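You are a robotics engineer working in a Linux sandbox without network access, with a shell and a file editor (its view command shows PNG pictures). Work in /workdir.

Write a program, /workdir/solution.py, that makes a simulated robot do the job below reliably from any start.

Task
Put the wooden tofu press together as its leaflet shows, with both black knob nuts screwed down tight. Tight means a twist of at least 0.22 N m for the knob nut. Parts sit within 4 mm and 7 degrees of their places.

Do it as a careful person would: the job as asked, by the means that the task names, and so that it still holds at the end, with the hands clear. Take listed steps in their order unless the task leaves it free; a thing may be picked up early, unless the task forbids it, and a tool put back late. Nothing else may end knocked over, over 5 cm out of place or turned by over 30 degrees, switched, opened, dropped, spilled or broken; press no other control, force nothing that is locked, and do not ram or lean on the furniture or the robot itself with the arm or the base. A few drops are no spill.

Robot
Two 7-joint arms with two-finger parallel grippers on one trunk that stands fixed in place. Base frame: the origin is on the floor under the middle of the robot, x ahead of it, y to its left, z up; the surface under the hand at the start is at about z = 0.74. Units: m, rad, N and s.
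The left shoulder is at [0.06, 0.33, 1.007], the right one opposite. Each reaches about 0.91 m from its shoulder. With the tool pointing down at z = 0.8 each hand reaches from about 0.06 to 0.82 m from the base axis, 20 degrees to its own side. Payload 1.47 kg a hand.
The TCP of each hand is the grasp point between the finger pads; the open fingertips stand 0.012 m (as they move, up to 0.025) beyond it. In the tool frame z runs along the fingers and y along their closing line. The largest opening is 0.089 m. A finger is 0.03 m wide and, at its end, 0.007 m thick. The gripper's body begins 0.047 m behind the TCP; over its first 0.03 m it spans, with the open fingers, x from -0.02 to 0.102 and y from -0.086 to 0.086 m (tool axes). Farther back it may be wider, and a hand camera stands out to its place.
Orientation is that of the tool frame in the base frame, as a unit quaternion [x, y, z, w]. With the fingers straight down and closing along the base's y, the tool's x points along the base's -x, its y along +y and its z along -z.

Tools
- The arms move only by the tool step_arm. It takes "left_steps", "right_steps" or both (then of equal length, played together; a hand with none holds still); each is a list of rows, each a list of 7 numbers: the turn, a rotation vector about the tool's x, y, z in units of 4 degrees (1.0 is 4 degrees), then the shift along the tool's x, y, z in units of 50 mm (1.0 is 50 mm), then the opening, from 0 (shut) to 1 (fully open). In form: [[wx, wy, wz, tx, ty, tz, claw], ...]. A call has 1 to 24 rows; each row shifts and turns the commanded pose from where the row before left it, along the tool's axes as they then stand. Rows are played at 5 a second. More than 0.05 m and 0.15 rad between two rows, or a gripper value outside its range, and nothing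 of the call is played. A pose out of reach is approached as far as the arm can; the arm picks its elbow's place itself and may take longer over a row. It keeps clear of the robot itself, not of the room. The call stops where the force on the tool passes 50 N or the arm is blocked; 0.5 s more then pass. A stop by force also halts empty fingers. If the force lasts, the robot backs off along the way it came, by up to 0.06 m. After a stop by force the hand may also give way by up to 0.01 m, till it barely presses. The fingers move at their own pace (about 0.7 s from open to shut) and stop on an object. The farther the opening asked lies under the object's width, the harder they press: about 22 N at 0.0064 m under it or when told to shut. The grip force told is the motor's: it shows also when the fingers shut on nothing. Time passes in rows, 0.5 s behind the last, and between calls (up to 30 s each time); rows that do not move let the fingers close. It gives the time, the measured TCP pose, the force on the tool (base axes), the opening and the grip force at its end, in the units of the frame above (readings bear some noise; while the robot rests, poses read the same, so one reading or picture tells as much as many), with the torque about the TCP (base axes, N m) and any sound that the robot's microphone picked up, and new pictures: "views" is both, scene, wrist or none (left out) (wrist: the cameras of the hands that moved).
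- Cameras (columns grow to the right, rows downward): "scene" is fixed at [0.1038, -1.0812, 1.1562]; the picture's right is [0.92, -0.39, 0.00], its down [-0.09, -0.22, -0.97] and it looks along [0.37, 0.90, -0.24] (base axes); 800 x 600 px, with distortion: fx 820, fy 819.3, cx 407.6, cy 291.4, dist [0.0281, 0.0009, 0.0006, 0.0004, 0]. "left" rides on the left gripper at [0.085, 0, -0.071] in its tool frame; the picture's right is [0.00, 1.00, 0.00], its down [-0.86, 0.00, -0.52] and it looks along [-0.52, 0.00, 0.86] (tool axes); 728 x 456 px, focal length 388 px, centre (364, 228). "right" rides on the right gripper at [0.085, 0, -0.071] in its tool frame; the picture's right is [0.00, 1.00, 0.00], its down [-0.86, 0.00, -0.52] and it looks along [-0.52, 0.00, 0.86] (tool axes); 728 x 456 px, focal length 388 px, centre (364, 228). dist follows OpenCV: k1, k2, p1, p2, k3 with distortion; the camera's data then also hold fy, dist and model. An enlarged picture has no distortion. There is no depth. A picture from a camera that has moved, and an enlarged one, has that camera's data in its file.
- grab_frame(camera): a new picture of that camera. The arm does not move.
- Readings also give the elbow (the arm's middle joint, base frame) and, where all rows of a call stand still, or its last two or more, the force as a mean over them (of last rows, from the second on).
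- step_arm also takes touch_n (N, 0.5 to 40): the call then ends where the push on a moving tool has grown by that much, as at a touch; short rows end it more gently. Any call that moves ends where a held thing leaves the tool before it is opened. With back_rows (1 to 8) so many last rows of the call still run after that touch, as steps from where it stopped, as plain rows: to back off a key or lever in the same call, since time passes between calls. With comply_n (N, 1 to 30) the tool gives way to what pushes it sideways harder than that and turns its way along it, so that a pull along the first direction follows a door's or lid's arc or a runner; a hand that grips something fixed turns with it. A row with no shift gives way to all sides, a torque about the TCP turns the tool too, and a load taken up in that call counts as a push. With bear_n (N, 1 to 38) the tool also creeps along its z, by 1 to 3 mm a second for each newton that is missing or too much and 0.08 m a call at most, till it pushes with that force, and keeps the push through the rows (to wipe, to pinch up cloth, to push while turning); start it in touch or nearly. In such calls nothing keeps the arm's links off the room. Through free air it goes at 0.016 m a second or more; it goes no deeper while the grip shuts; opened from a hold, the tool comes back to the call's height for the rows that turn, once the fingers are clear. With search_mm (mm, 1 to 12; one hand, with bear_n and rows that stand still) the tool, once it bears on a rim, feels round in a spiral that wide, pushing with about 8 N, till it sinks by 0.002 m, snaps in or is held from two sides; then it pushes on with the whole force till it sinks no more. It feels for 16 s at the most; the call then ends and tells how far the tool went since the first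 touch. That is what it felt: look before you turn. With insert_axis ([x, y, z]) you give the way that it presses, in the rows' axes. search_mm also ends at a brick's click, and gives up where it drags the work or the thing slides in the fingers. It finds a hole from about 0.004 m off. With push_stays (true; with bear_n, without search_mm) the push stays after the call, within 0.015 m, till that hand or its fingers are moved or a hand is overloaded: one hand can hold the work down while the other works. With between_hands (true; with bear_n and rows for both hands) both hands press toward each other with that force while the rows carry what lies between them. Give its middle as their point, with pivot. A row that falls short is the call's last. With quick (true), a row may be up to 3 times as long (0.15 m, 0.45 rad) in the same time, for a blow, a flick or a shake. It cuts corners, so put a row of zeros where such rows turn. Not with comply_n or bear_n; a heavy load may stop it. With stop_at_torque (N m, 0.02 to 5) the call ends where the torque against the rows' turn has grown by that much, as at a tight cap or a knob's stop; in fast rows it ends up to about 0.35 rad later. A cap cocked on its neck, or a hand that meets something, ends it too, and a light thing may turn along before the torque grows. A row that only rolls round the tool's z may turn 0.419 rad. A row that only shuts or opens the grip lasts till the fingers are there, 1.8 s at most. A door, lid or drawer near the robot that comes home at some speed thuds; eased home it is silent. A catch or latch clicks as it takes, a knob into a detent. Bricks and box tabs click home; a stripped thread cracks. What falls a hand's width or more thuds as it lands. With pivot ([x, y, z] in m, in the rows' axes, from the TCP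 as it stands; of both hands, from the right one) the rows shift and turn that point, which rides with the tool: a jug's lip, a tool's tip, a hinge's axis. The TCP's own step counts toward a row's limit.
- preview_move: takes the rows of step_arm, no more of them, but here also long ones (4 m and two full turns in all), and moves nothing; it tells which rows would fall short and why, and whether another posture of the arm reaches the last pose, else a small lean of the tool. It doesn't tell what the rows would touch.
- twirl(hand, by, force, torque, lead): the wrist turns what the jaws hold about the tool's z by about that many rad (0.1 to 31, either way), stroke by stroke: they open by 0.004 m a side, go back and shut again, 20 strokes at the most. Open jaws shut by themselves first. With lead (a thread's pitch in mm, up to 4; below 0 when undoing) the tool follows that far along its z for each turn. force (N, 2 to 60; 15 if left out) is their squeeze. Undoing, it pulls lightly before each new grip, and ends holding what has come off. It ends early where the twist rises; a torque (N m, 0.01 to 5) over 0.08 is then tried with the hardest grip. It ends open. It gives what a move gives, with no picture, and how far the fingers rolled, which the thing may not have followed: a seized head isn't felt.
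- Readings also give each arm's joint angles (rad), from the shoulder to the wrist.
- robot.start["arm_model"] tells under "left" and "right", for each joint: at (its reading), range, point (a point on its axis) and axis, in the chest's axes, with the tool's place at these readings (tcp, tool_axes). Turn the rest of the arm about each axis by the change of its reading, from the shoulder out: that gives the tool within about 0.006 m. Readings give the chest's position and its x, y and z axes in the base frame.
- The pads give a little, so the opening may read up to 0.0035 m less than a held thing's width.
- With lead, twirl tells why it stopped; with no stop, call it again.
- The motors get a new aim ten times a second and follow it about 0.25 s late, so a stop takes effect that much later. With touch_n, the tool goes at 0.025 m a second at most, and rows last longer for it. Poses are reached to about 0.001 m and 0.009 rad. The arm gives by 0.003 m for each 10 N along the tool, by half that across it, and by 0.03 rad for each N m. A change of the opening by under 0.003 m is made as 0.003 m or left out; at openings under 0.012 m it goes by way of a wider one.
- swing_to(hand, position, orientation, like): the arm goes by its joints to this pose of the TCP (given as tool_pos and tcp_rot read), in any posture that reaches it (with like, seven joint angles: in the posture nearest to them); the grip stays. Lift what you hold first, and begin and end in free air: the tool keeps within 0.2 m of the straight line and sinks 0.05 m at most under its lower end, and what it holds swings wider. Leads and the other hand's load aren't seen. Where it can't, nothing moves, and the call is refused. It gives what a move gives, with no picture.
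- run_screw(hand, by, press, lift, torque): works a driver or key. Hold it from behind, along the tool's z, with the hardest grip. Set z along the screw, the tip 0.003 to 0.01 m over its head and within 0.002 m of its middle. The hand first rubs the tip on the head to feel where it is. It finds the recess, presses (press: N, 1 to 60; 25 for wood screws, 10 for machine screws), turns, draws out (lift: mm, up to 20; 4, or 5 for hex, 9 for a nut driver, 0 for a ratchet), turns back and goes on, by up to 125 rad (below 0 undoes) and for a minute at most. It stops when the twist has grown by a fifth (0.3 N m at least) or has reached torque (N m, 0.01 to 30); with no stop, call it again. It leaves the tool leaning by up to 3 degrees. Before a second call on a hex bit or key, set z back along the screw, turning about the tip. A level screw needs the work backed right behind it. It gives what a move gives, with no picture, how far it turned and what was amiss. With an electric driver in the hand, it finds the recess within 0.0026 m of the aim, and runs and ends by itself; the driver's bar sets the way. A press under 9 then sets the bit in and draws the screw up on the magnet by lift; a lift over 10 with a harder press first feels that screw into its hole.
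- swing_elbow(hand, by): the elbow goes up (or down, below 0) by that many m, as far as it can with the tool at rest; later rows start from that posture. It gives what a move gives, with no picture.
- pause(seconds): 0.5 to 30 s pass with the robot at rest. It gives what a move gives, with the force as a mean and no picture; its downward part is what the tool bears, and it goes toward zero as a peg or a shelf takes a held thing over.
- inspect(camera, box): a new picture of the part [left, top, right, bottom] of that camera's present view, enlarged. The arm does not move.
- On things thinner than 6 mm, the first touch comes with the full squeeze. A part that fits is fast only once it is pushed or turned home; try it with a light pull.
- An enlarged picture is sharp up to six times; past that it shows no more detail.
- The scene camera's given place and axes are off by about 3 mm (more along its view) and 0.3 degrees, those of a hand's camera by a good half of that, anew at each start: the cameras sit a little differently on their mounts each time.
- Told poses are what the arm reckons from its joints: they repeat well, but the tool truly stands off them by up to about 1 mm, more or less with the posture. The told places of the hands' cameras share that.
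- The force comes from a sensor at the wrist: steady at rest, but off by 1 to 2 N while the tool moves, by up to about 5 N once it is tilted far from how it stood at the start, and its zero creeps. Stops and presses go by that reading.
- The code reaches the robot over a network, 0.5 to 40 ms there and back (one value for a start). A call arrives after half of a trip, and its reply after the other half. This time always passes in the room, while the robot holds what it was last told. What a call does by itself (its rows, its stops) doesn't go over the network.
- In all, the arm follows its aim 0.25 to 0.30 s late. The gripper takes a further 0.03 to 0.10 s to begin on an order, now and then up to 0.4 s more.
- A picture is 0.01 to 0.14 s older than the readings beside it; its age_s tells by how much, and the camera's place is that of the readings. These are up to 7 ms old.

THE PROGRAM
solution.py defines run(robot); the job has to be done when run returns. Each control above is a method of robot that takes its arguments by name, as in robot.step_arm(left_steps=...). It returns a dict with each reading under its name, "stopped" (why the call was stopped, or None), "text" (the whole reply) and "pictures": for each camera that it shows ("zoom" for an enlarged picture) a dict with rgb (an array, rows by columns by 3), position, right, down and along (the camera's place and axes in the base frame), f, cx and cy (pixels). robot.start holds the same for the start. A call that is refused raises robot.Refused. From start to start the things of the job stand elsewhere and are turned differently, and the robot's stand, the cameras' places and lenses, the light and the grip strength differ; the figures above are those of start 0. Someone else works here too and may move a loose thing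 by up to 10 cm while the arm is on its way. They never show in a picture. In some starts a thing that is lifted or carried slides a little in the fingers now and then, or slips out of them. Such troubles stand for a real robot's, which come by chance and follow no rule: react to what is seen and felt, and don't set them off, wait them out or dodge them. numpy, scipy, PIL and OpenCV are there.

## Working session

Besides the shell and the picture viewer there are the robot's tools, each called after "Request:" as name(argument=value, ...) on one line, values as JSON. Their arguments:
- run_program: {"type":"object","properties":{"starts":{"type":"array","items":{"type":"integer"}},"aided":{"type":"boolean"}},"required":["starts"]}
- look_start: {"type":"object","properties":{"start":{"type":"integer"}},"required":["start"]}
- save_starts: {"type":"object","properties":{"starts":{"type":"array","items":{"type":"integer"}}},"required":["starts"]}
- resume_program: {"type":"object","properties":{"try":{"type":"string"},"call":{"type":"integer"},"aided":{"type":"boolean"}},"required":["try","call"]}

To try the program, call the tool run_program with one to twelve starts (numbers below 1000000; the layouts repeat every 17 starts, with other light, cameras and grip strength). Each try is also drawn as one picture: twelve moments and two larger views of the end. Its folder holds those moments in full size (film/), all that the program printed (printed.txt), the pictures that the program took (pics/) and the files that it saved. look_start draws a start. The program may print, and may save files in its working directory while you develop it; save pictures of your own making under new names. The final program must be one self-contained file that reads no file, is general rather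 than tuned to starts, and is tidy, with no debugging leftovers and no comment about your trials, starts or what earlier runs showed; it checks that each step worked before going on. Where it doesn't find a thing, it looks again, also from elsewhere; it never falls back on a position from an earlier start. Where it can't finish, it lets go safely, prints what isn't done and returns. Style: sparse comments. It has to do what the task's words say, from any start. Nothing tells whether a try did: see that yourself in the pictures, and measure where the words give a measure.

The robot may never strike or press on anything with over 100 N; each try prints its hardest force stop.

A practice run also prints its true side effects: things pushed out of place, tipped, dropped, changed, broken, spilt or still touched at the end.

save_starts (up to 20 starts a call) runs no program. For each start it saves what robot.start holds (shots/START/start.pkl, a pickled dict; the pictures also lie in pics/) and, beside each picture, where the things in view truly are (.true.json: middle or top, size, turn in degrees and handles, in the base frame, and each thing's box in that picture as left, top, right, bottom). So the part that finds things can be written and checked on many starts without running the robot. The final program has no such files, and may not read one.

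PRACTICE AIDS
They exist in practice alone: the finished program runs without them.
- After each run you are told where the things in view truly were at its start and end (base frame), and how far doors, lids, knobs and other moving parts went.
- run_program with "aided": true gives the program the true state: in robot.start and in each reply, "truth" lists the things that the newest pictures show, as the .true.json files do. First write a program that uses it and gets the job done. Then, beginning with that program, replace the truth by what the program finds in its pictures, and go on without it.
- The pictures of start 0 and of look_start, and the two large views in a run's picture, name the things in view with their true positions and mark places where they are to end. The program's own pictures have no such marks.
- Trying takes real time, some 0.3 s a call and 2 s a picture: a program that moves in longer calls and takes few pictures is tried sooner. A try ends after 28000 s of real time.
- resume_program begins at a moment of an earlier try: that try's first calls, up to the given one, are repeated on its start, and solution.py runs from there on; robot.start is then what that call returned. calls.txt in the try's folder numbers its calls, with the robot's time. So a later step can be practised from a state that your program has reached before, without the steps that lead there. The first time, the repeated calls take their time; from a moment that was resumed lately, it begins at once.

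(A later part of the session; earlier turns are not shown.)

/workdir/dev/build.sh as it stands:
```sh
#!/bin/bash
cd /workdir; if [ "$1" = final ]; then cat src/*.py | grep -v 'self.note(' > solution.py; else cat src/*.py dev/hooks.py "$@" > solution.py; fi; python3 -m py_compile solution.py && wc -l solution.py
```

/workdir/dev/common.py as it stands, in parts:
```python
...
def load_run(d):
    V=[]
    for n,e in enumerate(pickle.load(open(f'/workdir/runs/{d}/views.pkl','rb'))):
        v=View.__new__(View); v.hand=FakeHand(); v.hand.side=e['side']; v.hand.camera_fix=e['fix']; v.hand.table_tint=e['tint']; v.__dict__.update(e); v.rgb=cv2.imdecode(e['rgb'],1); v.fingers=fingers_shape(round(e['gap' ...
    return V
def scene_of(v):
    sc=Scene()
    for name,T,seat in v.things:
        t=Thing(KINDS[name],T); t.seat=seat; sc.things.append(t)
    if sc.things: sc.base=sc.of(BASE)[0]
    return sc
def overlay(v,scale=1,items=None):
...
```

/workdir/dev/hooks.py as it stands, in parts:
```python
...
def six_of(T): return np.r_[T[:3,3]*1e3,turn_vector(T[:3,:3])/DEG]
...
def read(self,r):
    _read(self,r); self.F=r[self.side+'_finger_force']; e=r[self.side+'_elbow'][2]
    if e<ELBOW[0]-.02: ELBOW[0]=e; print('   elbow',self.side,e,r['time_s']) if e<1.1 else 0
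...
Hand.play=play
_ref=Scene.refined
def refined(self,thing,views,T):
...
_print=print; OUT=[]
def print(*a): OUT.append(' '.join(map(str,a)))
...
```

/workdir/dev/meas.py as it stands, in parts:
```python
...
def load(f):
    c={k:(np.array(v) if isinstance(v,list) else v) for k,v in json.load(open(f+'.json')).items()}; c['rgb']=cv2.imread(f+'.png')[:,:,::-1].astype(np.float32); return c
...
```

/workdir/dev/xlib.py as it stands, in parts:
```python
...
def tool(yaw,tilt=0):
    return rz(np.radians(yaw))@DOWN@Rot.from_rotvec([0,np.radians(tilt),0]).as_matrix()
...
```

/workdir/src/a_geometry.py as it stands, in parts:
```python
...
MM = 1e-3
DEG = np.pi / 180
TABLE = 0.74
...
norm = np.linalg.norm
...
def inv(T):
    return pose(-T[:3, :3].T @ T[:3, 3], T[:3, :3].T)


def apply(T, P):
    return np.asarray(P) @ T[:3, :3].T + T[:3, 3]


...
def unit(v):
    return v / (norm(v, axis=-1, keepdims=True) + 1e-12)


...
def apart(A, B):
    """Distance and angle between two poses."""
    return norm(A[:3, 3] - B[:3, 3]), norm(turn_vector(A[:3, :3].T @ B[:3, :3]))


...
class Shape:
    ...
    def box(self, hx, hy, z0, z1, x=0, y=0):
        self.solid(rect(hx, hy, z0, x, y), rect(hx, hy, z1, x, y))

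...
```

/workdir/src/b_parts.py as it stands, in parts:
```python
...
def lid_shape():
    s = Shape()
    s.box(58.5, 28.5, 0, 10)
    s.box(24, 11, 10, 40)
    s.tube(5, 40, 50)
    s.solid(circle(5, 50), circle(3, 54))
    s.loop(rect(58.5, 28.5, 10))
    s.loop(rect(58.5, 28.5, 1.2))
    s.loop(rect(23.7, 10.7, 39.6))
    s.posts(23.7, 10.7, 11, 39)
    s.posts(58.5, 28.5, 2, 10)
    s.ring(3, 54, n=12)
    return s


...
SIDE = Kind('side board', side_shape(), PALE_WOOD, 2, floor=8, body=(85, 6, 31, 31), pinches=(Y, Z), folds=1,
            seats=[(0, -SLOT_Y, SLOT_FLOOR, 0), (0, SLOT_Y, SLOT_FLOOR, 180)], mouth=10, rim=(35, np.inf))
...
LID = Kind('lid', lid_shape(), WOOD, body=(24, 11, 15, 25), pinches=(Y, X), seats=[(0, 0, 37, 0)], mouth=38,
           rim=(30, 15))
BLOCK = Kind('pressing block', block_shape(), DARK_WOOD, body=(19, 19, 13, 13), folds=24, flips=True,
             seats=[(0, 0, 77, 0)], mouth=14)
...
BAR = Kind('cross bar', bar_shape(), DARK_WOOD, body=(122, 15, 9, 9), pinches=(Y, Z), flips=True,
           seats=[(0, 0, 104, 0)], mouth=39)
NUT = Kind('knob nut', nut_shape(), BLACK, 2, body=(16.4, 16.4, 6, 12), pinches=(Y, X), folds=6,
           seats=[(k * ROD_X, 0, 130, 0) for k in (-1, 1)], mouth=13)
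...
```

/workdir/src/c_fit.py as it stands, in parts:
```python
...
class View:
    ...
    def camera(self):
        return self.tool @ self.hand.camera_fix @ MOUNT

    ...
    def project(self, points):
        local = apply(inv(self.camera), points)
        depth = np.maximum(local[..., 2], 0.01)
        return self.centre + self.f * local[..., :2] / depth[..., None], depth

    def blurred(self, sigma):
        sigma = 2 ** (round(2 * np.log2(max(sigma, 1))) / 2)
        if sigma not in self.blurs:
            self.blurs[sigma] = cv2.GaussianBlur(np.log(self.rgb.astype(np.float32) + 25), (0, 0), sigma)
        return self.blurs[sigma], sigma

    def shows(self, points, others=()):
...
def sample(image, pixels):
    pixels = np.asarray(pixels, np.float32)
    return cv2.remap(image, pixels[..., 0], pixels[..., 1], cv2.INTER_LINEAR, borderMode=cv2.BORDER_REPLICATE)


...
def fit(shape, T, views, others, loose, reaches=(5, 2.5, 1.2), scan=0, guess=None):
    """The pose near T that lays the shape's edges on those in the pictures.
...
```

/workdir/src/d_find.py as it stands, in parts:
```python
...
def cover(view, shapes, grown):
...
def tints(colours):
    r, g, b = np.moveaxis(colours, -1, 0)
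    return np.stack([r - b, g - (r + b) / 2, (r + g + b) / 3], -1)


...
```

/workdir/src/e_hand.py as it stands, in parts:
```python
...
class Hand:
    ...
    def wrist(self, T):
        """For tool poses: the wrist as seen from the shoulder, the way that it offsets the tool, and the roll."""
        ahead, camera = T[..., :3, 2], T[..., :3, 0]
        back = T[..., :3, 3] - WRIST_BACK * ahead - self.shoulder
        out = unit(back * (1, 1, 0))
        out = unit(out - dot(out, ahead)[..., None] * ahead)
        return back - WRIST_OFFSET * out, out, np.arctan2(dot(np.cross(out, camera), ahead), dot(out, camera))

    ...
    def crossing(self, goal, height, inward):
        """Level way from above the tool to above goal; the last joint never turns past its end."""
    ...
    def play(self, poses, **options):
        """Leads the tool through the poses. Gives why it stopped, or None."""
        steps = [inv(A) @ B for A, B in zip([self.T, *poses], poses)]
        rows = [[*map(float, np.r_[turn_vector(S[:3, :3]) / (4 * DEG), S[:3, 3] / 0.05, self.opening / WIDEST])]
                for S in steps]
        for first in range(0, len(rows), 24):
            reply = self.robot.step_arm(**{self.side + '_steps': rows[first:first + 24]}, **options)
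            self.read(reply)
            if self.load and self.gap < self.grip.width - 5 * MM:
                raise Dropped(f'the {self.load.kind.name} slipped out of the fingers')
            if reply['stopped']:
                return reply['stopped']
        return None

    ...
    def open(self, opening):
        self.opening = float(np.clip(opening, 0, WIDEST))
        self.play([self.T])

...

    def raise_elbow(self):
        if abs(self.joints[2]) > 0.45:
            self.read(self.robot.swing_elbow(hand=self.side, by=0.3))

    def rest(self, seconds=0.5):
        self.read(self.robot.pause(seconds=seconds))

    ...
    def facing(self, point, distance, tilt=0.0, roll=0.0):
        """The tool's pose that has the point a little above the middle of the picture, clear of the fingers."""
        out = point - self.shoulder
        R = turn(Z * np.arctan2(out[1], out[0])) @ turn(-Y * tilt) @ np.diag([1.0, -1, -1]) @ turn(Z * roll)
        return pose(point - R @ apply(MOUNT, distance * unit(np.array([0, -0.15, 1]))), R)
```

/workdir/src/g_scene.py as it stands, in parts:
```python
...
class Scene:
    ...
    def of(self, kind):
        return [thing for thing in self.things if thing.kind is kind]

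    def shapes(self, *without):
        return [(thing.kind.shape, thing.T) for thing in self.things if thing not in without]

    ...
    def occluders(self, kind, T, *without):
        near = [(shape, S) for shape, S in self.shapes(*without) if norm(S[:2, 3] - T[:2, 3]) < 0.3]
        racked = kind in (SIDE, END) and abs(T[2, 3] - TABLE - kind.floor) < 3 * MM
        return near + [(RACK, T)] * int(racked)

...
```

View /workdir/dev/m.png

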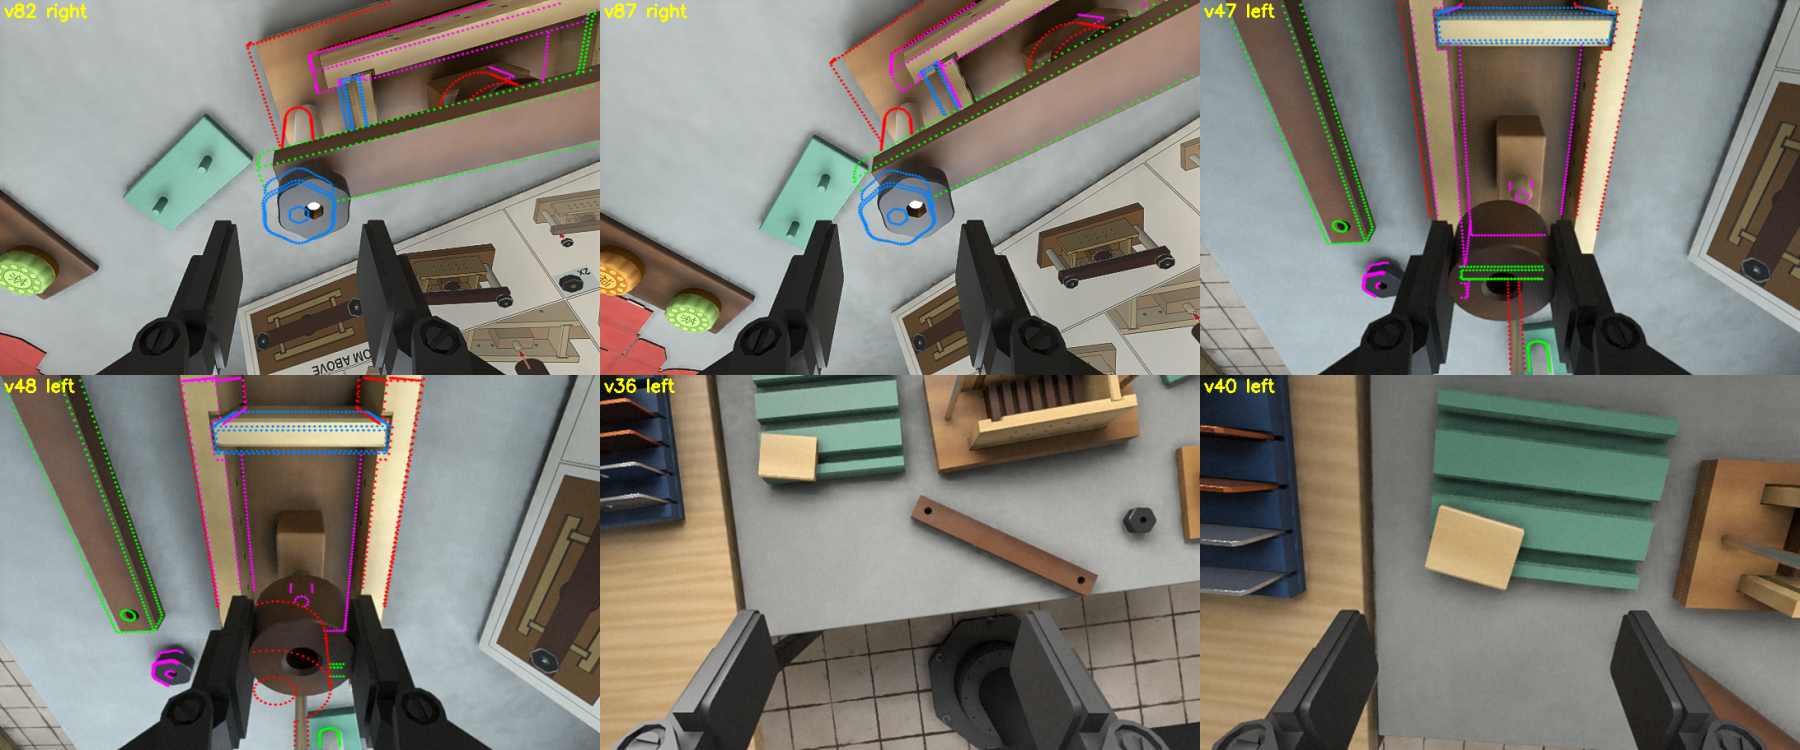

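```bash
cd /workdir; python3 - <<'E'
s=open('src/b_parts.py').read()
s=s.replace("    s.box(24, 11, 10, 40)\n","    s.box(23.7, 10.7, 10, 39.6)\n")
open('src/b_parts.py','w').write(s)
s=open('dev/hooks.py').read()
s=s.replace("_ref=Scene.refined","""_fol=Hand.follow
def follow(self,way,**o):
    try: _fol(self,way,**o)
    except Trouble as t:
        print('   FAIL',self.side,six_of(self.T)[:3].round(),'goal',six_of(way[-1])[:3].round(),np.round(np.array(apart(self.T,way[-1]))*(1e3,57)),np.round(self.joints,2),'reach',round(norm(self.wrist(way[-1])[0]),3),[l for l in self.text.splitlines() if 'row' in l]); raise
Hand.follow=follow
_ref=Scene.refined""").replace("self.F=r[","self.text=r.get('text',''); self.F=r[")
open('dev/hooks.py','w').write(s)
E
cat > dev/t2.py <<'E'
exec(open('/workdir/dev/common.py').read())
V=load_run('025_start2'); ims=[]
for n in (45,47,48,49,51,52):
    v=V[n]; sc=scene_of(v); lid=sc.of(LID)[0]
    if v.load: sc.of(BLOCK)[0].T=v.tool@inv(v.load[1])
    b=sc.fit(sc.base,[v],loose=(0.01, 0.01, 0.003, 0.004, 0.004, 0.1), scan=2); T=b.T@inv(sc.base.T)@lid.T
    f=sc.fit(lid,[v],T,loose=(2 * MM, 2 * MM, MM, 0.005, 0.005, 0.02), scan=2)
    print(n,round(b.score,2),b.seen,six_of(inv(sc.base.T)@b.T),round(f.score,2),f.seen,six_of(inv(T)@f.T))
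    ims.append(overlay(v,2,[(t.kind.shape,f.T if t is lid else b.T@inv(sc.base.T)@t.T if t.seat is not None or t is sc.base else t.T) for t in sc.things])[:700,428:1028])
cv2.imwrite('dev/m.png',np.hstack(ims[:3])[:,:,::-1])
E
python3 dev/t2.py; dev/build.sh
```

```text
45 0.9 324 [ 0.01 -0.09 -0.29 -0.09 -0.09  0.03] 0.72 159 [ 0.58 -0.35 -0.23 -0.34  0.28 -0.14]
47 0.92 68 [-1.6  -0.04 -0.44 -0.05 -0.01 -0.05] 0.84 255 [ 0.99  0.09  0.6   0.17 -0.24 -0.06]
48 0.94 132 [-2.62  0.12 -2.97 -0.09  0.05  0.11] 0.87 151 [-5.04  0.17  2.62  0.27 -0.06  0.03]
49 0.94 126 [ 0.05 -0.11 -2.37 -0.2   0.01 -0.05] 0.83 157 [-4.62 -0.04  2.28  0.15 -0.04 -0.04]
51 0.9 116 [-0.18  0.55  2.5  -0.01 -0.03 -0.1 ] 0.66 197 [-0.27  0.48  0.66  0.03 -0.05 -1.09]
52 0.92 124 [ 2.24 -0.61 -0.38 -0.04  0.13  0.03] 0.87 187 [-4.86  0.1   0.89  0.15 -0.04  0.  ]
1640 solution.py
```

View /workdir/dev/m.png

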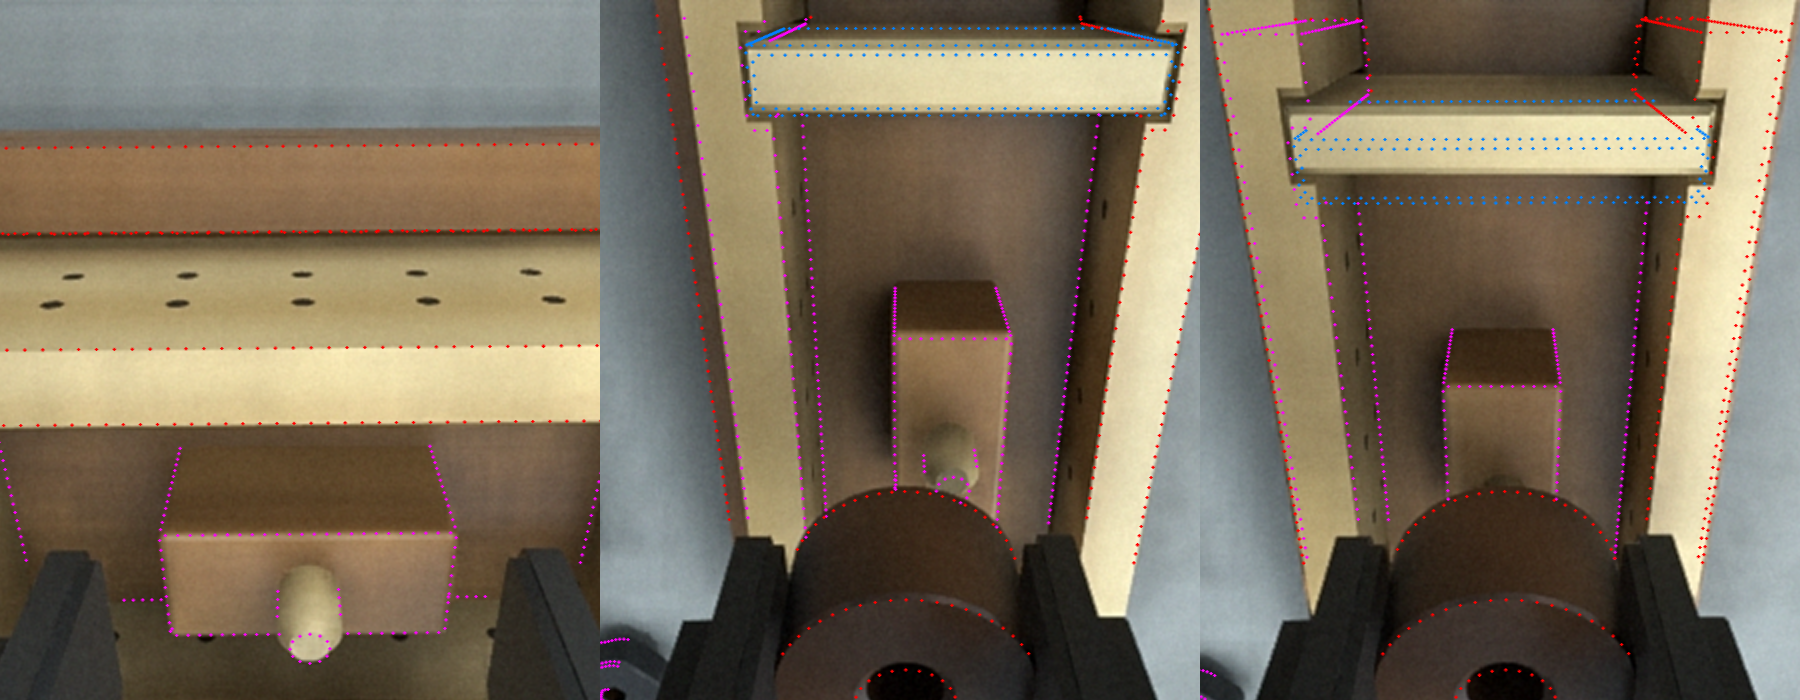

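Request:
run_program(starts=[3])

```text
start 3: the program ran to its end; ended at 62 s after 34 calls; force stops 0; side effects: none; picture: runs/026_start3/film.png
truly, at the start (base frame, m): tofu press base middle [0.605, 0.114, 0.811], turned -97.0 degrees; ribbed drain board middle [0.461, 0.398, 0.749], turned 61.0 degrees; grooved side board middle [0.6, 0.366, 0.779], turned -86.0 degrees; end board middle [0.556, 0.313, 0.774], turned -86.0 degrees; grooved side board middle [0.648, 0.369, 0.779], turned -86.0 degrees; end board middle [0.549, 0.412, 0.774], turned -86.0 degrees; pressing lid middle [0.469, -0.173, 0.767], turned -77.0 degrees; round pressing block middle [0.445, 0.147, 0.753], turned -111.0 degrees; stop sleeve middle [0.599, -0.151, 0.79], turned 66.0 degrees; stop sleeve middle [0.573, -0.209, 0.79], turned 66.0 degrees; cross bar middle [0.387, 0.087, 0.749], turned -88.0 degrees; knob nut middle [0.649, -0.068, 0.749], turned -119.0 degrees; knob nut middle [0.75, -0.102, 0.749], turned -86.0 degrees; green tea mooncake middle [0.567, -0.345, 0.761], turned -75.0 degrees; baked mooncake middle [0.477, -0.345, 0.761], turned -100.0 degrees; cooling board middle [0.522, -0.345, 0.745], turned -90.0 degrees
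truly, at the end (base frame, m): tofu press base middle [0.605, 0.114, 0.811], turned -97.0 degrees; ribbed drain board middle [0.461, 0.398, 0.749], turned 61.0 degrees; grooved side board middle [0.6, 0.366, 0.779], turned -86.0 degrees; end board middle [0.556, 0.313, 0.774], turned -86.0 degrees; grooved side board middle [0.648, 0.369, 0.779], turned -86.0 degrees; end board middle [0.549, 0.412, 0.774], turned -86.0 degrees; pressing lid middle [0.469, -0.173, 0.767], turned -77.0 degrees; round pressing block middle [0.445, 0.147, 0.753], turned -111.0 degrees; stop sleeve middle [0.599, -0.151, 0.79], turned 66.0 degrees; stop sleeve middle [0.573, -0.209, 0.79], turned 66.0 degrees; cross bar middle [0.387, 0.087, 0.749], turned -88.0 degrees; knob nut middle [0.649, -0.068, 0.749], turned -119.0 degrees; knob nut middle [0.75, -0.102, 0.749], turned -86.0 degrees; silver divider middle [0.517, 0.635, 0.784], turned -90.0 degrees; silver divider middle [0.552, 0.635, 0.784], turned -90.0 degrees; copper divider middle [0.587, 0.635, 0.784], turned -90.0 degrees
Trace <run_path>.Trouble: the right arm did not get through (None)
```

```bash
cd /workdir; cat runs/026_start3/log.txt | cut -c1-300
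```

```text
   FAIL right [ 579.   49. 1051.] goal [ 556.  107. 1051.] [62. 27.] [ 3.06 -0.94 -1.64  1.14 -1.07  1.64 -1.48] reach 0.631 ['right hand out of reach, approached as far as the arm can: row 6 (row 6: joint 1 at its end (1 is at the shoulder); short by 0.011 m and 0.087 rad)']
Trace <run_path>.Trouble: the right arm did not get through (None)
```

```bash
cd /workdir; python3 - <<'E'
s=open('src/e_hand.py').read()
a=s.index('    def raise_elbow'); b=s.index('    def rest(')
s=s[:a]+'''    def straighten(self):
        """Brings the elbow back into the upright plane through shoulder and wrist, with the tool at rest."""
        if abs(self.joints[2]) > 0.4:
            self.read(self.robot.swing_elbow(hand=self.side, by=0.3))
        q = self.joints
        if abs(q[2]) > 0.4 and (abs(q[1]) < 0.45 or self.T[2, 3] > 1.03):
            wrist = self.wrist(self.T)[0]
            like = [np.arctan2(wrist[1], wrist[0]), np.interp(norm(wrist), (0.35, 0.64), (-0.3, 0.6)), 0, q[3], 0, *q[5:]]
            self.read(self.robot.swing_to(hand=self.side, position=(self.T[:3, 3] - self.bias).tolist(), like=like,
                                          orientation=Rotation.from_matrix(self.T[:3, :3]).as_quat().tolist()))

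'''+s[b:]
open('src/e_hand.py','w').write(s)
s=open('src/h_job.py').read()
s=s.replace('raise_elbow','straighten')
open('src/h_job.py','w').write(s)
E
cat > dev/x.py <<'E'
_r2=Hand.read
def read(self,r): _r2(self,r); self.t=r.get('time_s'); OUTJ.append((self.side[0],np.round(self.joints,2)))
OUTJ=[]
Hand.read=read
def run(robot):
    h=Hand(robot,'right'); _print(h.T[:3,3],h.joints)
    h.rest(); T=h.T; OUTJ.clear(); h.straighten(); _print(OUTJ,apart(T,h.T),h.t)
    for p,tilt in (((.605,.114),20),((.36,-.25),0),((.65,.1),20),((.35,-.05),0),((.7,-.3),10)):
        g=h.facing(np.array([*p,TABLE]),.4,tilt*DEG,-1.3); OUTJ.clear(); h.follow(h.crossing(g,1.05,0)); h.straighten(); _print(OUTJ[-3:],h.t)
E
dev/build.sh dev/x.py
```

```text
1656 solution.py
```

Request:
resume_program(try="026_start3", call=31)

```text
start 3: the program ran to its end; ended at 80 s after 11 calls; force stops 0; side effects: none; picture: runs/027_start3/film.png
truly, at the start (base frame, m): tofu press base middle [0.605, 0.114, 0.811], turned -97.0 degrees; ribbed drain board middle [0.461, 0.398, 0.749], turned 61.0 degrees; grooved side board middle [0.6, 0.366, 0.779], turned -86.0 degrees; end board middle [0.556, 0.313, 0.774], turned -86.0 degrees; grooved side board middle [0.648, 0.369, 0.779], turned -86.0 degrees; end board middle [0.549, 0.412, 0.774], turned -86.0 degrees; pressing lid middle [0.469, -0.173, 0.767], turned -77.0 degrees; round pressing block middle [0.445, 0.147, 0.753], turned -111.0 degrees; stop sleeve middle [0.599, -0.151, 0.79], turned 66.0 degrees; stop sleeve middle [0.573, -0.209, 0.79], turned 66.0 degrees; cross bar middle [0.387, 0.087, 0.749], turned -88.0 degrees; knob nut middle [0.649, -0.068, 0.749], turned -119.0 degrees; knob nut middle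 [0.75, -0.102, 0.749], turned -86.0 degrees; green tea mooncake middle [0.567, -0.345, 0.761], turned -75.0 degrees; baked mooncake middle [0.477, -0.345, 0.761], turned -100.0 degrees; cooling board middle [0.522, -0.345, 0.745], turned -90.0 degrees
truly, at the end (base frame, m): tofu press base middle [0.605, 0.114, 0.811], turned -97.0 degrees; ribbed drain board middle [0.461, 0.398, 0.749], turned 61.0 degrees; grooved side board middle [0.6, 0.366, 0.779], turned -86.0 degrees; end board middle [0.556, 0.313, 0.774], turned -86.0 degrees; grooved side board middle [0.648, 0.369, 0.779], turned -86.0 degrees; end board middle [0.549, 0.412, 0.774], turned -86.0 degrees; pressing lid middle [0.469, -0.173, 0.767], turned -77.0 degrees; round pressing block middle [0.445, 0.147, 0.753], turned -111.0 degrees; stop sleeve middle [0.599, -0.151, 0.79], turned 66.0 degrees; stop sleeve middle [0.573, -0.209, 0.79], turned 66.0 degrees; cross bar middle [0.387, 0.087, 0.749], turned -88.0 degrees; knob nut middle [0.649, -0.068, 0.749], turned -119.0 degrees; knob nut middle [0.75, -0.102, 0.749], turned -86.0 degrees; green peg stand middle [0.586, -0.18, 0.755], turned -114.0 degrees; green tea mooncake middle [0.567, -0.345, 0.761], turned -75.0 degrees; silver divider middle [0.517, 0.635, 0.784], turned -90.0 degrees
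[ 0.68 -0.23  1.05] [2.395, -0.257, -2.147, 1.819, -0.37, 0.66, 0.243]
[('r', array([ 2.9 , -0.16, -2.72,  1.83, -0.12,  0.62,  0.08])), ('r', array([ 0.12,  0.15,  0.05,  1.83, -0.03,  0.62,  0.02]))] (np.float64(0.000854400374531737), np.float64(0.00689267443209154)) 59.6
[('r', array([ 0.42,  0.24,  0.43,  1.65, -0.18,  0.93, -1.08])), ('r', array([ 0.42,  0.24,  0.43,  1.65, -0.18,  0.93, -1.08])), ('r', array([ 0.76,  0.22,  0.04,  1.65, -0.06,  0.93, -1.15]))] 67.9
[('r', array([ 0.59, -0.5 , -0.11,  2.28, -0.04,  1.36, -1.05]))] 70.8
[('r', array([ 0.72,  0.33,  0.02,  1.5 , -0.06,  0.98, -1.16]))] 74.0
[('r', array([ 0.78, -0.19,  0.13,  2.  ,  0.03,  1.32, -1.17]))] 76.3
[('r', array([ 0.4 ,  0.33, -0.29,  1.44,  0.08,  1.21, -1.24]))] 79.9
```

```bash
cd /workdir; for p in "0 284" "5 236" "8 257"; do set -- $p; n=$(grep -B12 slipped runs/025_start$1/log.txt | grep "^@" | tail -1 | tr -d @); awk -v n=$n '$1>n+3 && $1<=n+18' runs/025_start$1/calls.txt | cut -d' ' -f2,4 | sed 's/step_arm//' | tr '\n' ';'; echo; done; grep -h -B8 " IN " runs/025_start*/log.txt | grep -E "PLAN| IN " | sed 's/  */ /g; s/PLAN \([a-z]*\).*/\1/' | paste - - | sort | cut -c1-90 | awk '{$2="";$3="";print}' | head -70
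```

```text
457.1 pause;457.1 grab_frame;459.1 ;461.8 ;462.8 ;464.3 ;465.6 ;467.7 ;468.6 ;470.2 ;474.0 ;474.8 ;475.5 ;476.4 swing_elbow;479.6 ;
360.8 pause;360.8 grab_frame;362.7 ;365.5 ;366.7 ;368.2 ;369.2 ;370.4 ;371.3 ;372.8 ;376.5 ;377.3 ;378.3 pause;378.3 grab_frame;379.1 ;
424.9 ;426.1 ;427.0 swing_elbow;430.1 ;440.8 ;441.8 pause;441.8 grab_frame;443.8 ;446.7 ;447.9 ;449.5 ;450.7 ;452.1 ;453.1 ;454.7 ;
IN   0.97 n356 [-0.4 -0.5 -1.4] [ 0.2 0.3 -0. ] side
IN   0.96 n143 [-0.7 -0.1 1. ] [ 0.4 0.4 -0.1] IN v30 b0.91 0.97 n148 [ 0.3 -0.9
IN   0.96 n132 [ 0.4 -0.4 0.8] [-0.2 0. -0.4] end
IN   0.90 n165 [-0.5 0.8 0.8] [-0.2 -0. 0.7] end
IN   0.94 n161 [-0. 0.7 3.6] [-0.3 -0.1 0.4] lid
IN   0.75 n64 [0.8 0.8 1. ] [-1.2 -0. -0.2] drain
cross   b0.90 0.93 n166 [ 0.4 -0.6 -1.3] [-0.2 0.1 0. ]
cross   b0.77 0.94 n168 [ 0.2 0.1 -0. ] [-0.1 0. 0.1]
cross   b0.92 0.96 n201 [-0.6 0.8 0.4] [-0.1 0.3 -0.1]
drain   b0.85 0.94 n356 [-0. -0.4 -1.5] [-0. 0. 0.]
drain   b0.87 0.95 n356 [-0.1 -0.2 -1.6] [-0. -0.1 0.1]
drain   b0.88 0.95 n356 [-0.4 -0.3 -1.3] [ 0.2 0.3 -0.1]
drain   b0.92 0.97 n356 [-0.2 -0.2 -1.3] [-0. 0.3 -0.2]
end   b0.79 0.87 n164 [ 0.5 0.5 -1.7] [0. 0. 0.]
end   b0.87 0.95 n167 [ 0.1 0.6 -1.2] [0.7 0.7 0.3]
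end   b0.83 0.89 n155 [ 0.7 0.7 -0.6] [-0.1 -0.1 -0.5]
end   b0.88 0.92 n215 [-0.4 0.2 1.1] [-1.4 0.3 -0.2]
end   b0.85 0.93 n172 [-0.4 0.6 -2.1] [ 0.8 0.3 -0.2]
end   b0.79 0.94 n167 [-0.1 0.4 3. ] [ 0.3 0.5 -0.5]
end   b0.92 0.90 n150 [ 0.6 0.9 -1.9] [ 0.1 0.5 -0.1]
knob   b0.84 0.91 n206 [ 0.3 -0.4 -1.2] [-0.5 0.5 0.1]
knob   b0.89 0.80 n205 [ 0.1 -0. 1.4] [-0.1 -0.2 -0. ]
knob   b0.71 0.81 n206 [-0.2 -0.5 1.6] [-0.2 0.1 0.3]
knob   b0.88 0.88 n206 [-0.3 -0. 1.2] [-0.2 -0.5 -0.3]
knob   b0.86 0.82 n205 [-0.5 -0.3 2.4] [ 0.3 0.4 -0.2]
knob   b0.80 0.84 n206 [-0.1 0.3 0.6] [0.1 0. 0.1]
lid   b0.90 0.83 n93 [ 0.1 -0.6 0.9] [-0.1 0. -0.1]
lid   b0.91 0.84 n79 [-0.9 0.5 1.1] [0.2 0. 0.2]
lid   b0.86 0.82 n62 [-0.2 2.2 1. ] [-0.2 -0. 0.1]
pressing   b0.91 0.83 n145 [ 0.4 -0.1 -0.2] [ 0.1 0.1 -0. ]
pressing   b0.66 0.76 n145 [ 0.6 -0.1 1.5] [1.3 0.1 0. ]
pressing   b0.90 0.85 n145 [-1.9 -0.5 -0.2] [-0.4 0. 0. ]
side   b0.80 0.97 n141 [ 0.1 0.2 -0. ] [ 0.3 -0.5 -0.3]
side   b0.90 0.96 n131 [0.5 0.2 1. ] [ 0.1 -0.3 -0. ]
side   b0.93 0.99 n142 [-0.1 0.1 0.3] [ 0.5 0.1 -0.1]
side   b0.92 0.96 n132 [-0.4 0.1 1.7] [-0.1 -1.1 -0.1]
side   b0.81 0.97 n154 [-0.2 0.6 0.5] [-0. 0.5 0.8]
side   b0.89 0.96 n211 [ 0.3 -0.3 0.2] [ 0. -0.2 -0. ]
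side   b0.91 0.94 n133 [-0.5 -0.2 1.2] [ 0.2 0.5 -0.1]
sleeve   b0.91 0.89 n154 [-0.4 -0.6 1.2] [-0. -0.3 -0. ]
sleeve   b0.74 0.94 n154 [-0.1 0.5 -1.1] [-0. -0.1 -0. ]
sleeve   b0.64 0.96 n153 [ 0.4 -0.7 0.4] [-0. 0. -0.]
sleeve   b0.93 0.96 n155 [ 0.4 -0.3 0.8] [ 0. 0. -0.]
sleeve   b0.74 0.83 n154 [ 1. -0.3 -1.5] [ 0.1 -0.1 -0. ]
sleeve   b0.89 0.93 n153 [ 0.5 -0.5 0.4] [ 0.1 -0.1 -0. ]
```

```bash
cd /workdir; cat > dev/t3.py <<'E'
exec(open('/workdir/dev/common.py').read())
best={}
for run in ('025_start1','025_start8','025_start2'):
  V=load_run(run)
  for v in V[:45]:
    sc=scene_of(v)
    if v.load: continue
    for t in sc.of(SIDE):
        for side in (-1,1):
            g=np.stack(np.meshgrid(np.linspace(-80,80,9),[side*6.3],np.linspace(3,59,8)),-1).reshape(-1,3)*MM
            P=apply(t.T,g); sh=v.shows(P,sc.occluders(SIDE,t.T)).mean(); w=v.camera[:3,3]-t.middle
            q=sh**2*max(unit(w)@t.T[:3,1]*side,0)/norm(w)
            best.setdefault(side,[]).append((q,run,v,t,sc))
ims=[]
for side in (-1,1):
    row=[]
    for q,run,v,t,sc in sorted(best[side],key=lambda a:-a[0])[:2]:
        T=sc.fit(t,[v],loose=[.002]*3+[.01]*3,scan=2).T
        x,z=np.meshgrid(np.arange(-90,90,.2),np.arange(68,-6,-.2)); P=np.stack([x,np.full_like(x,side*6.),z],-1)*MM
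        im=sample(v.rgb,v.project(apply(T,P))[0]); row.append(im); print(side,run,v.n,q)
        for k in range(0,70,10): cv2.putText(im,str(k),(0,int((68-k)*5)+4),0,.4,(255,0,0))
        for k in range(-80,81,20): cv2.putText(im,'|'+str(k),(int((k+90)*5)-2,365),0,.4,(255,0,0))
    ims.append(np.hstack(row))
cv2.imwrite('dev/m.png',np.vstack(ims)[:,:,::-1])
E
python3 dev/t3.py; tr -d '\n ' < shots/0/pics/000_left.true.json | grep -o '"green[^}]*' ;tr -d '\n ' < shots/0/pics/000_scene.true.json | grep -o '"green[^}]*'; grep -ho '"greendryingrack[^}]*' <(cat shots/*/pics/*.true.json | tr -d '\n ') | head -2
```

```text
-1 025_start1 35 2.557494691873038
-1 025_start8 36 1.5043337094060976
1 025_start8 36 1.0840275811019444
1 025_start2 29 0.9992438602058511
"greenpegstand","centre":[0.623,-0.188,0.755],"size":[0.12,0.056,0.03],"yaw":-79.0,"tilt":0,"foot_top_z":[0.74,0.77],"box":[5,234,125,289]
"greenpegstand","centre":[0.623,-0.188,0.755],"size":[0.12,0.056,0.03],"yaw":-79.0,"tilt":0,"foot_top_z":[0.74,0.77],"box":[467,389,557,429]
"greendryingrack","centre":[0.696,0.242,0.751],"size":[0.18,0.136,0.022],"yaw":-91.0,"tilt":0,"foot_top_z":[0.74,0.762],"box":[402,253,569,347]
"greendryingrack","centre":[0.696,0.242,0.751],"size":[0.18,0.136,0.022],"yaw":-91.0,"tilt":0,"foot_top_z":[0.74,0.762],"box":[637,251,728,336]
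```

View /workdir/dev/m.png

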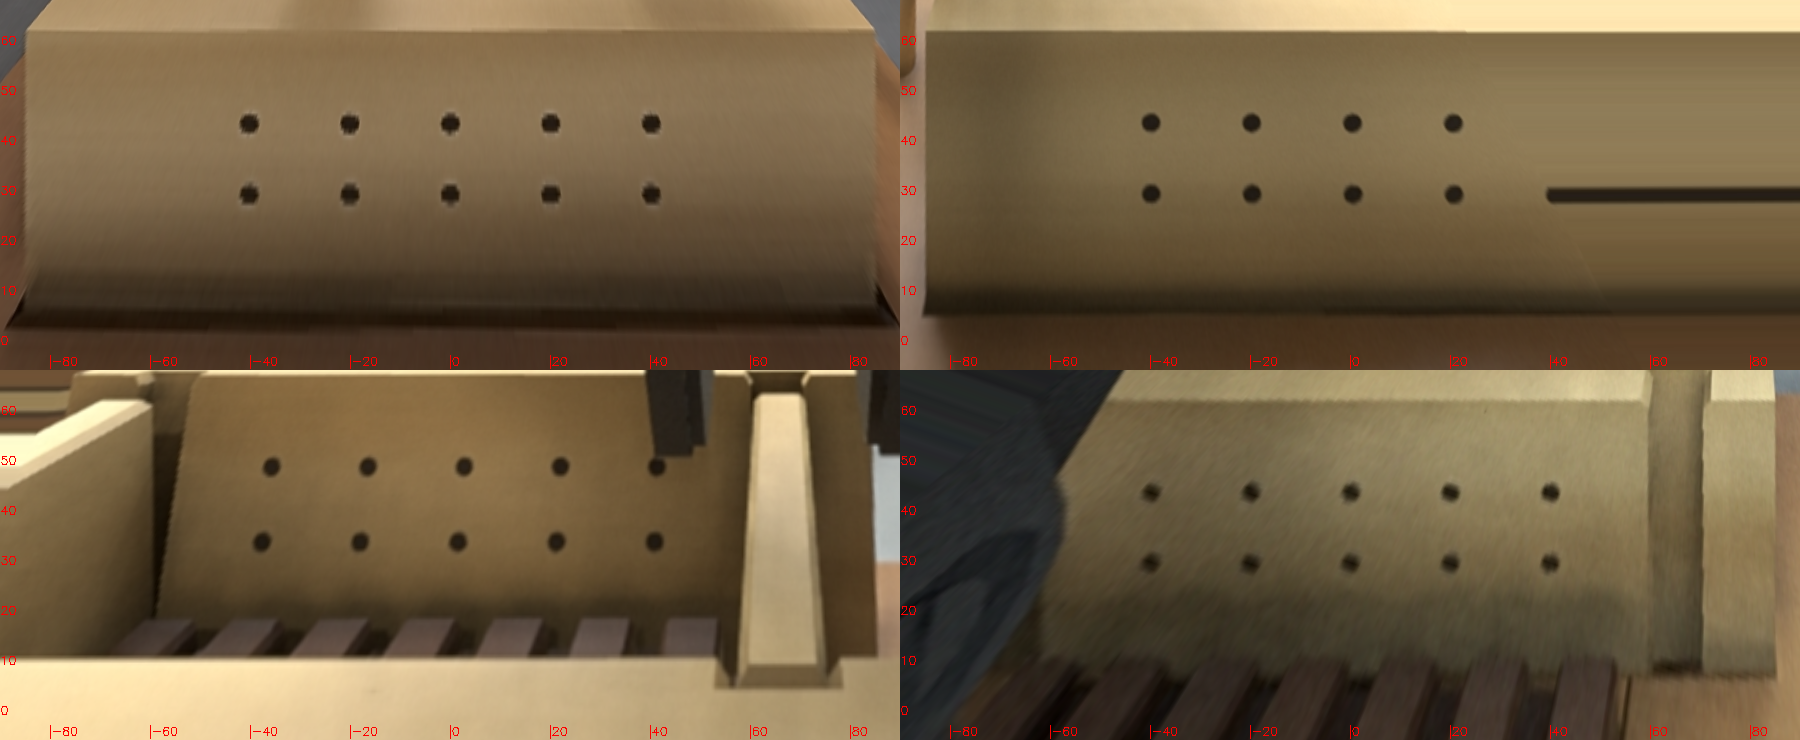

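```bash
cd /workdir; cat > dev/t4.py <<'E'
exec(open('/workdir/dev/common.py').read())
np.set_printoptions(precision=2)
for run in ('025_start0','025_start1','025_start2','025_start5','025_start8'):
    V=load_run(run); sc=scene_of(V[14]); sc0=scene_of(V[12]); out={}
    for v in V[:12]:
        v.hand.camera_fix=[w for w in V[12:] if w.hand.side==v.hand.side and not hasattr(w,'of')][0].hand.camera_fix if any(w.hand.side==v.hand.side for w in V[12:]) else v.hand.camera_fix
        tt=[w for w in V[4:] if w.hand.side==v.hand.side][0].hand.table_tint; t=tints(v.blurred(1)[0])-tt
        allm=cover(v,[(v.fingers,v.tool)],12)
        for th in sc0.things:
            m=cv2.erode(cover(v,[(th.kind.shape,th.T)],0),np.ones((5,5)))&~allm&~cover(v,sc0.shapes(th),2)&1
            out.setdefault(th.kind.name,[]).append(t[m>0])
            if th.kind in(NUT,BLOCK,LID,BAR): out.setdefault('table',[]).append(t[(cover(v,[(th.kind.shape,th.T)],25)>cover(v,sc0.shapes(),4))&(allm==0)])
    print(run,tt)
    for k in ('table','sleeve','knob nut','side board','lid','cross bar'):
        a=np.vstack(out[k]); print('  ',k[:6].ljust(6),*[np.percentile(a[:,i],(5,50,95)) for i in range(3)])
E
python3 dev/t4.py
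```

```text
025_start0 [-0.06  0.02  5.21]
   table  [-0.02 -0.    0.01] [-0. -0.  0.] [-0.22 -0.02  0.15]
   sleeve [0.01 0.06 0.13] [-0.02  0.01  0.05] [-0.38 -0.02  0.35]
   knob n [-0.04 -0.02  0.13] [-0.02 -0.01  0.  ] [-1.29 -0.7  -0.14]
   side b [0.28 0.45 0.53] [0.06 0.08 0.11] [-1.08 -0.62  0.19]
   lid    [0.47 0.59 0.69] [0.   0.03 0.06] [-0.85 -0.25  0.03]
   cross  [0.31 0.42 0.52] [-0.06 -0.05 -0.04] [-0.88 -0.5  -0.24]
025_start1 [-0.06 -0.    4.95]
   table  [-0.02 -0.01  0.03] [-0.01 -0.    0.  ] [-0.36  0.01  0.26]
   sleeve [0.02 0.05 0.08] [-0.    0.01  0.03] [-0.29  0.12  0.42]
   knob n [-0.06 -0.03  0.13] [-0.03 -0.02  0.  ] [-1.07 -0.48 -0.04]
   side b [0.26 0.4  0.48] [0.05 0.06 0.08] [-0.77 -0.23  0.22]
   lid    [0.4  0.54 0.62] [-0.01  0.01  0.04] [-0.83 -0.39 -0.06]
   cross  [0.16 0.34 0.45] [-0.06 -0.05 -0.04] [-0.84 -0.28 -0.02]
025_start2 [-0.09  0.02  5.21]
   table  [-0.01 -0.    0.01] [-0.01 -0.    0.01] [-0.22 -0.02  0.13]
   sleeve [-0.01  0.05  0.09] [-0.01  0.01  0.06] [-0.36 -0.06  0.42]
   knob n [-0.04 -0.02  0.15] [-0.03 -0.02  0.01] [-1.17 -0.63 -0.53]
   side b [0.25 0.42 0.51] [0.05 0.07 0.1 ] [-1.1  -0.51  0.16]
   lid    [0.36 0.58 0.71] [-0.01  0.03  0.05] [-0.69 -0.24 -0.05]
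   cross  [0.26 0.41 0.51] [-0.06 -0.05 -0.03] [-0.87 -0.52 -0.32]
025_start5 [0.02 0.01 5.18]
   table  [-0.01  0.    0.11] [-0.01 -0.    0.01] [-0.4   0.01  0.12]
   sleeve [-0.02  0.04  0.08] [-0.01  0.    0.04] [-0.23  0.11  0.37]Traceback (most recent call last):
  File "/workdir/dev/t4.py", line 15, in <module>
    a=np.vstack(out[k]); print('  ',k[:6].ljust(6),*[np.percentile(a[:,i],(5,50,95)) for i in range(3)])
                ~~~^^^
KeyError: 'knob nut'
```

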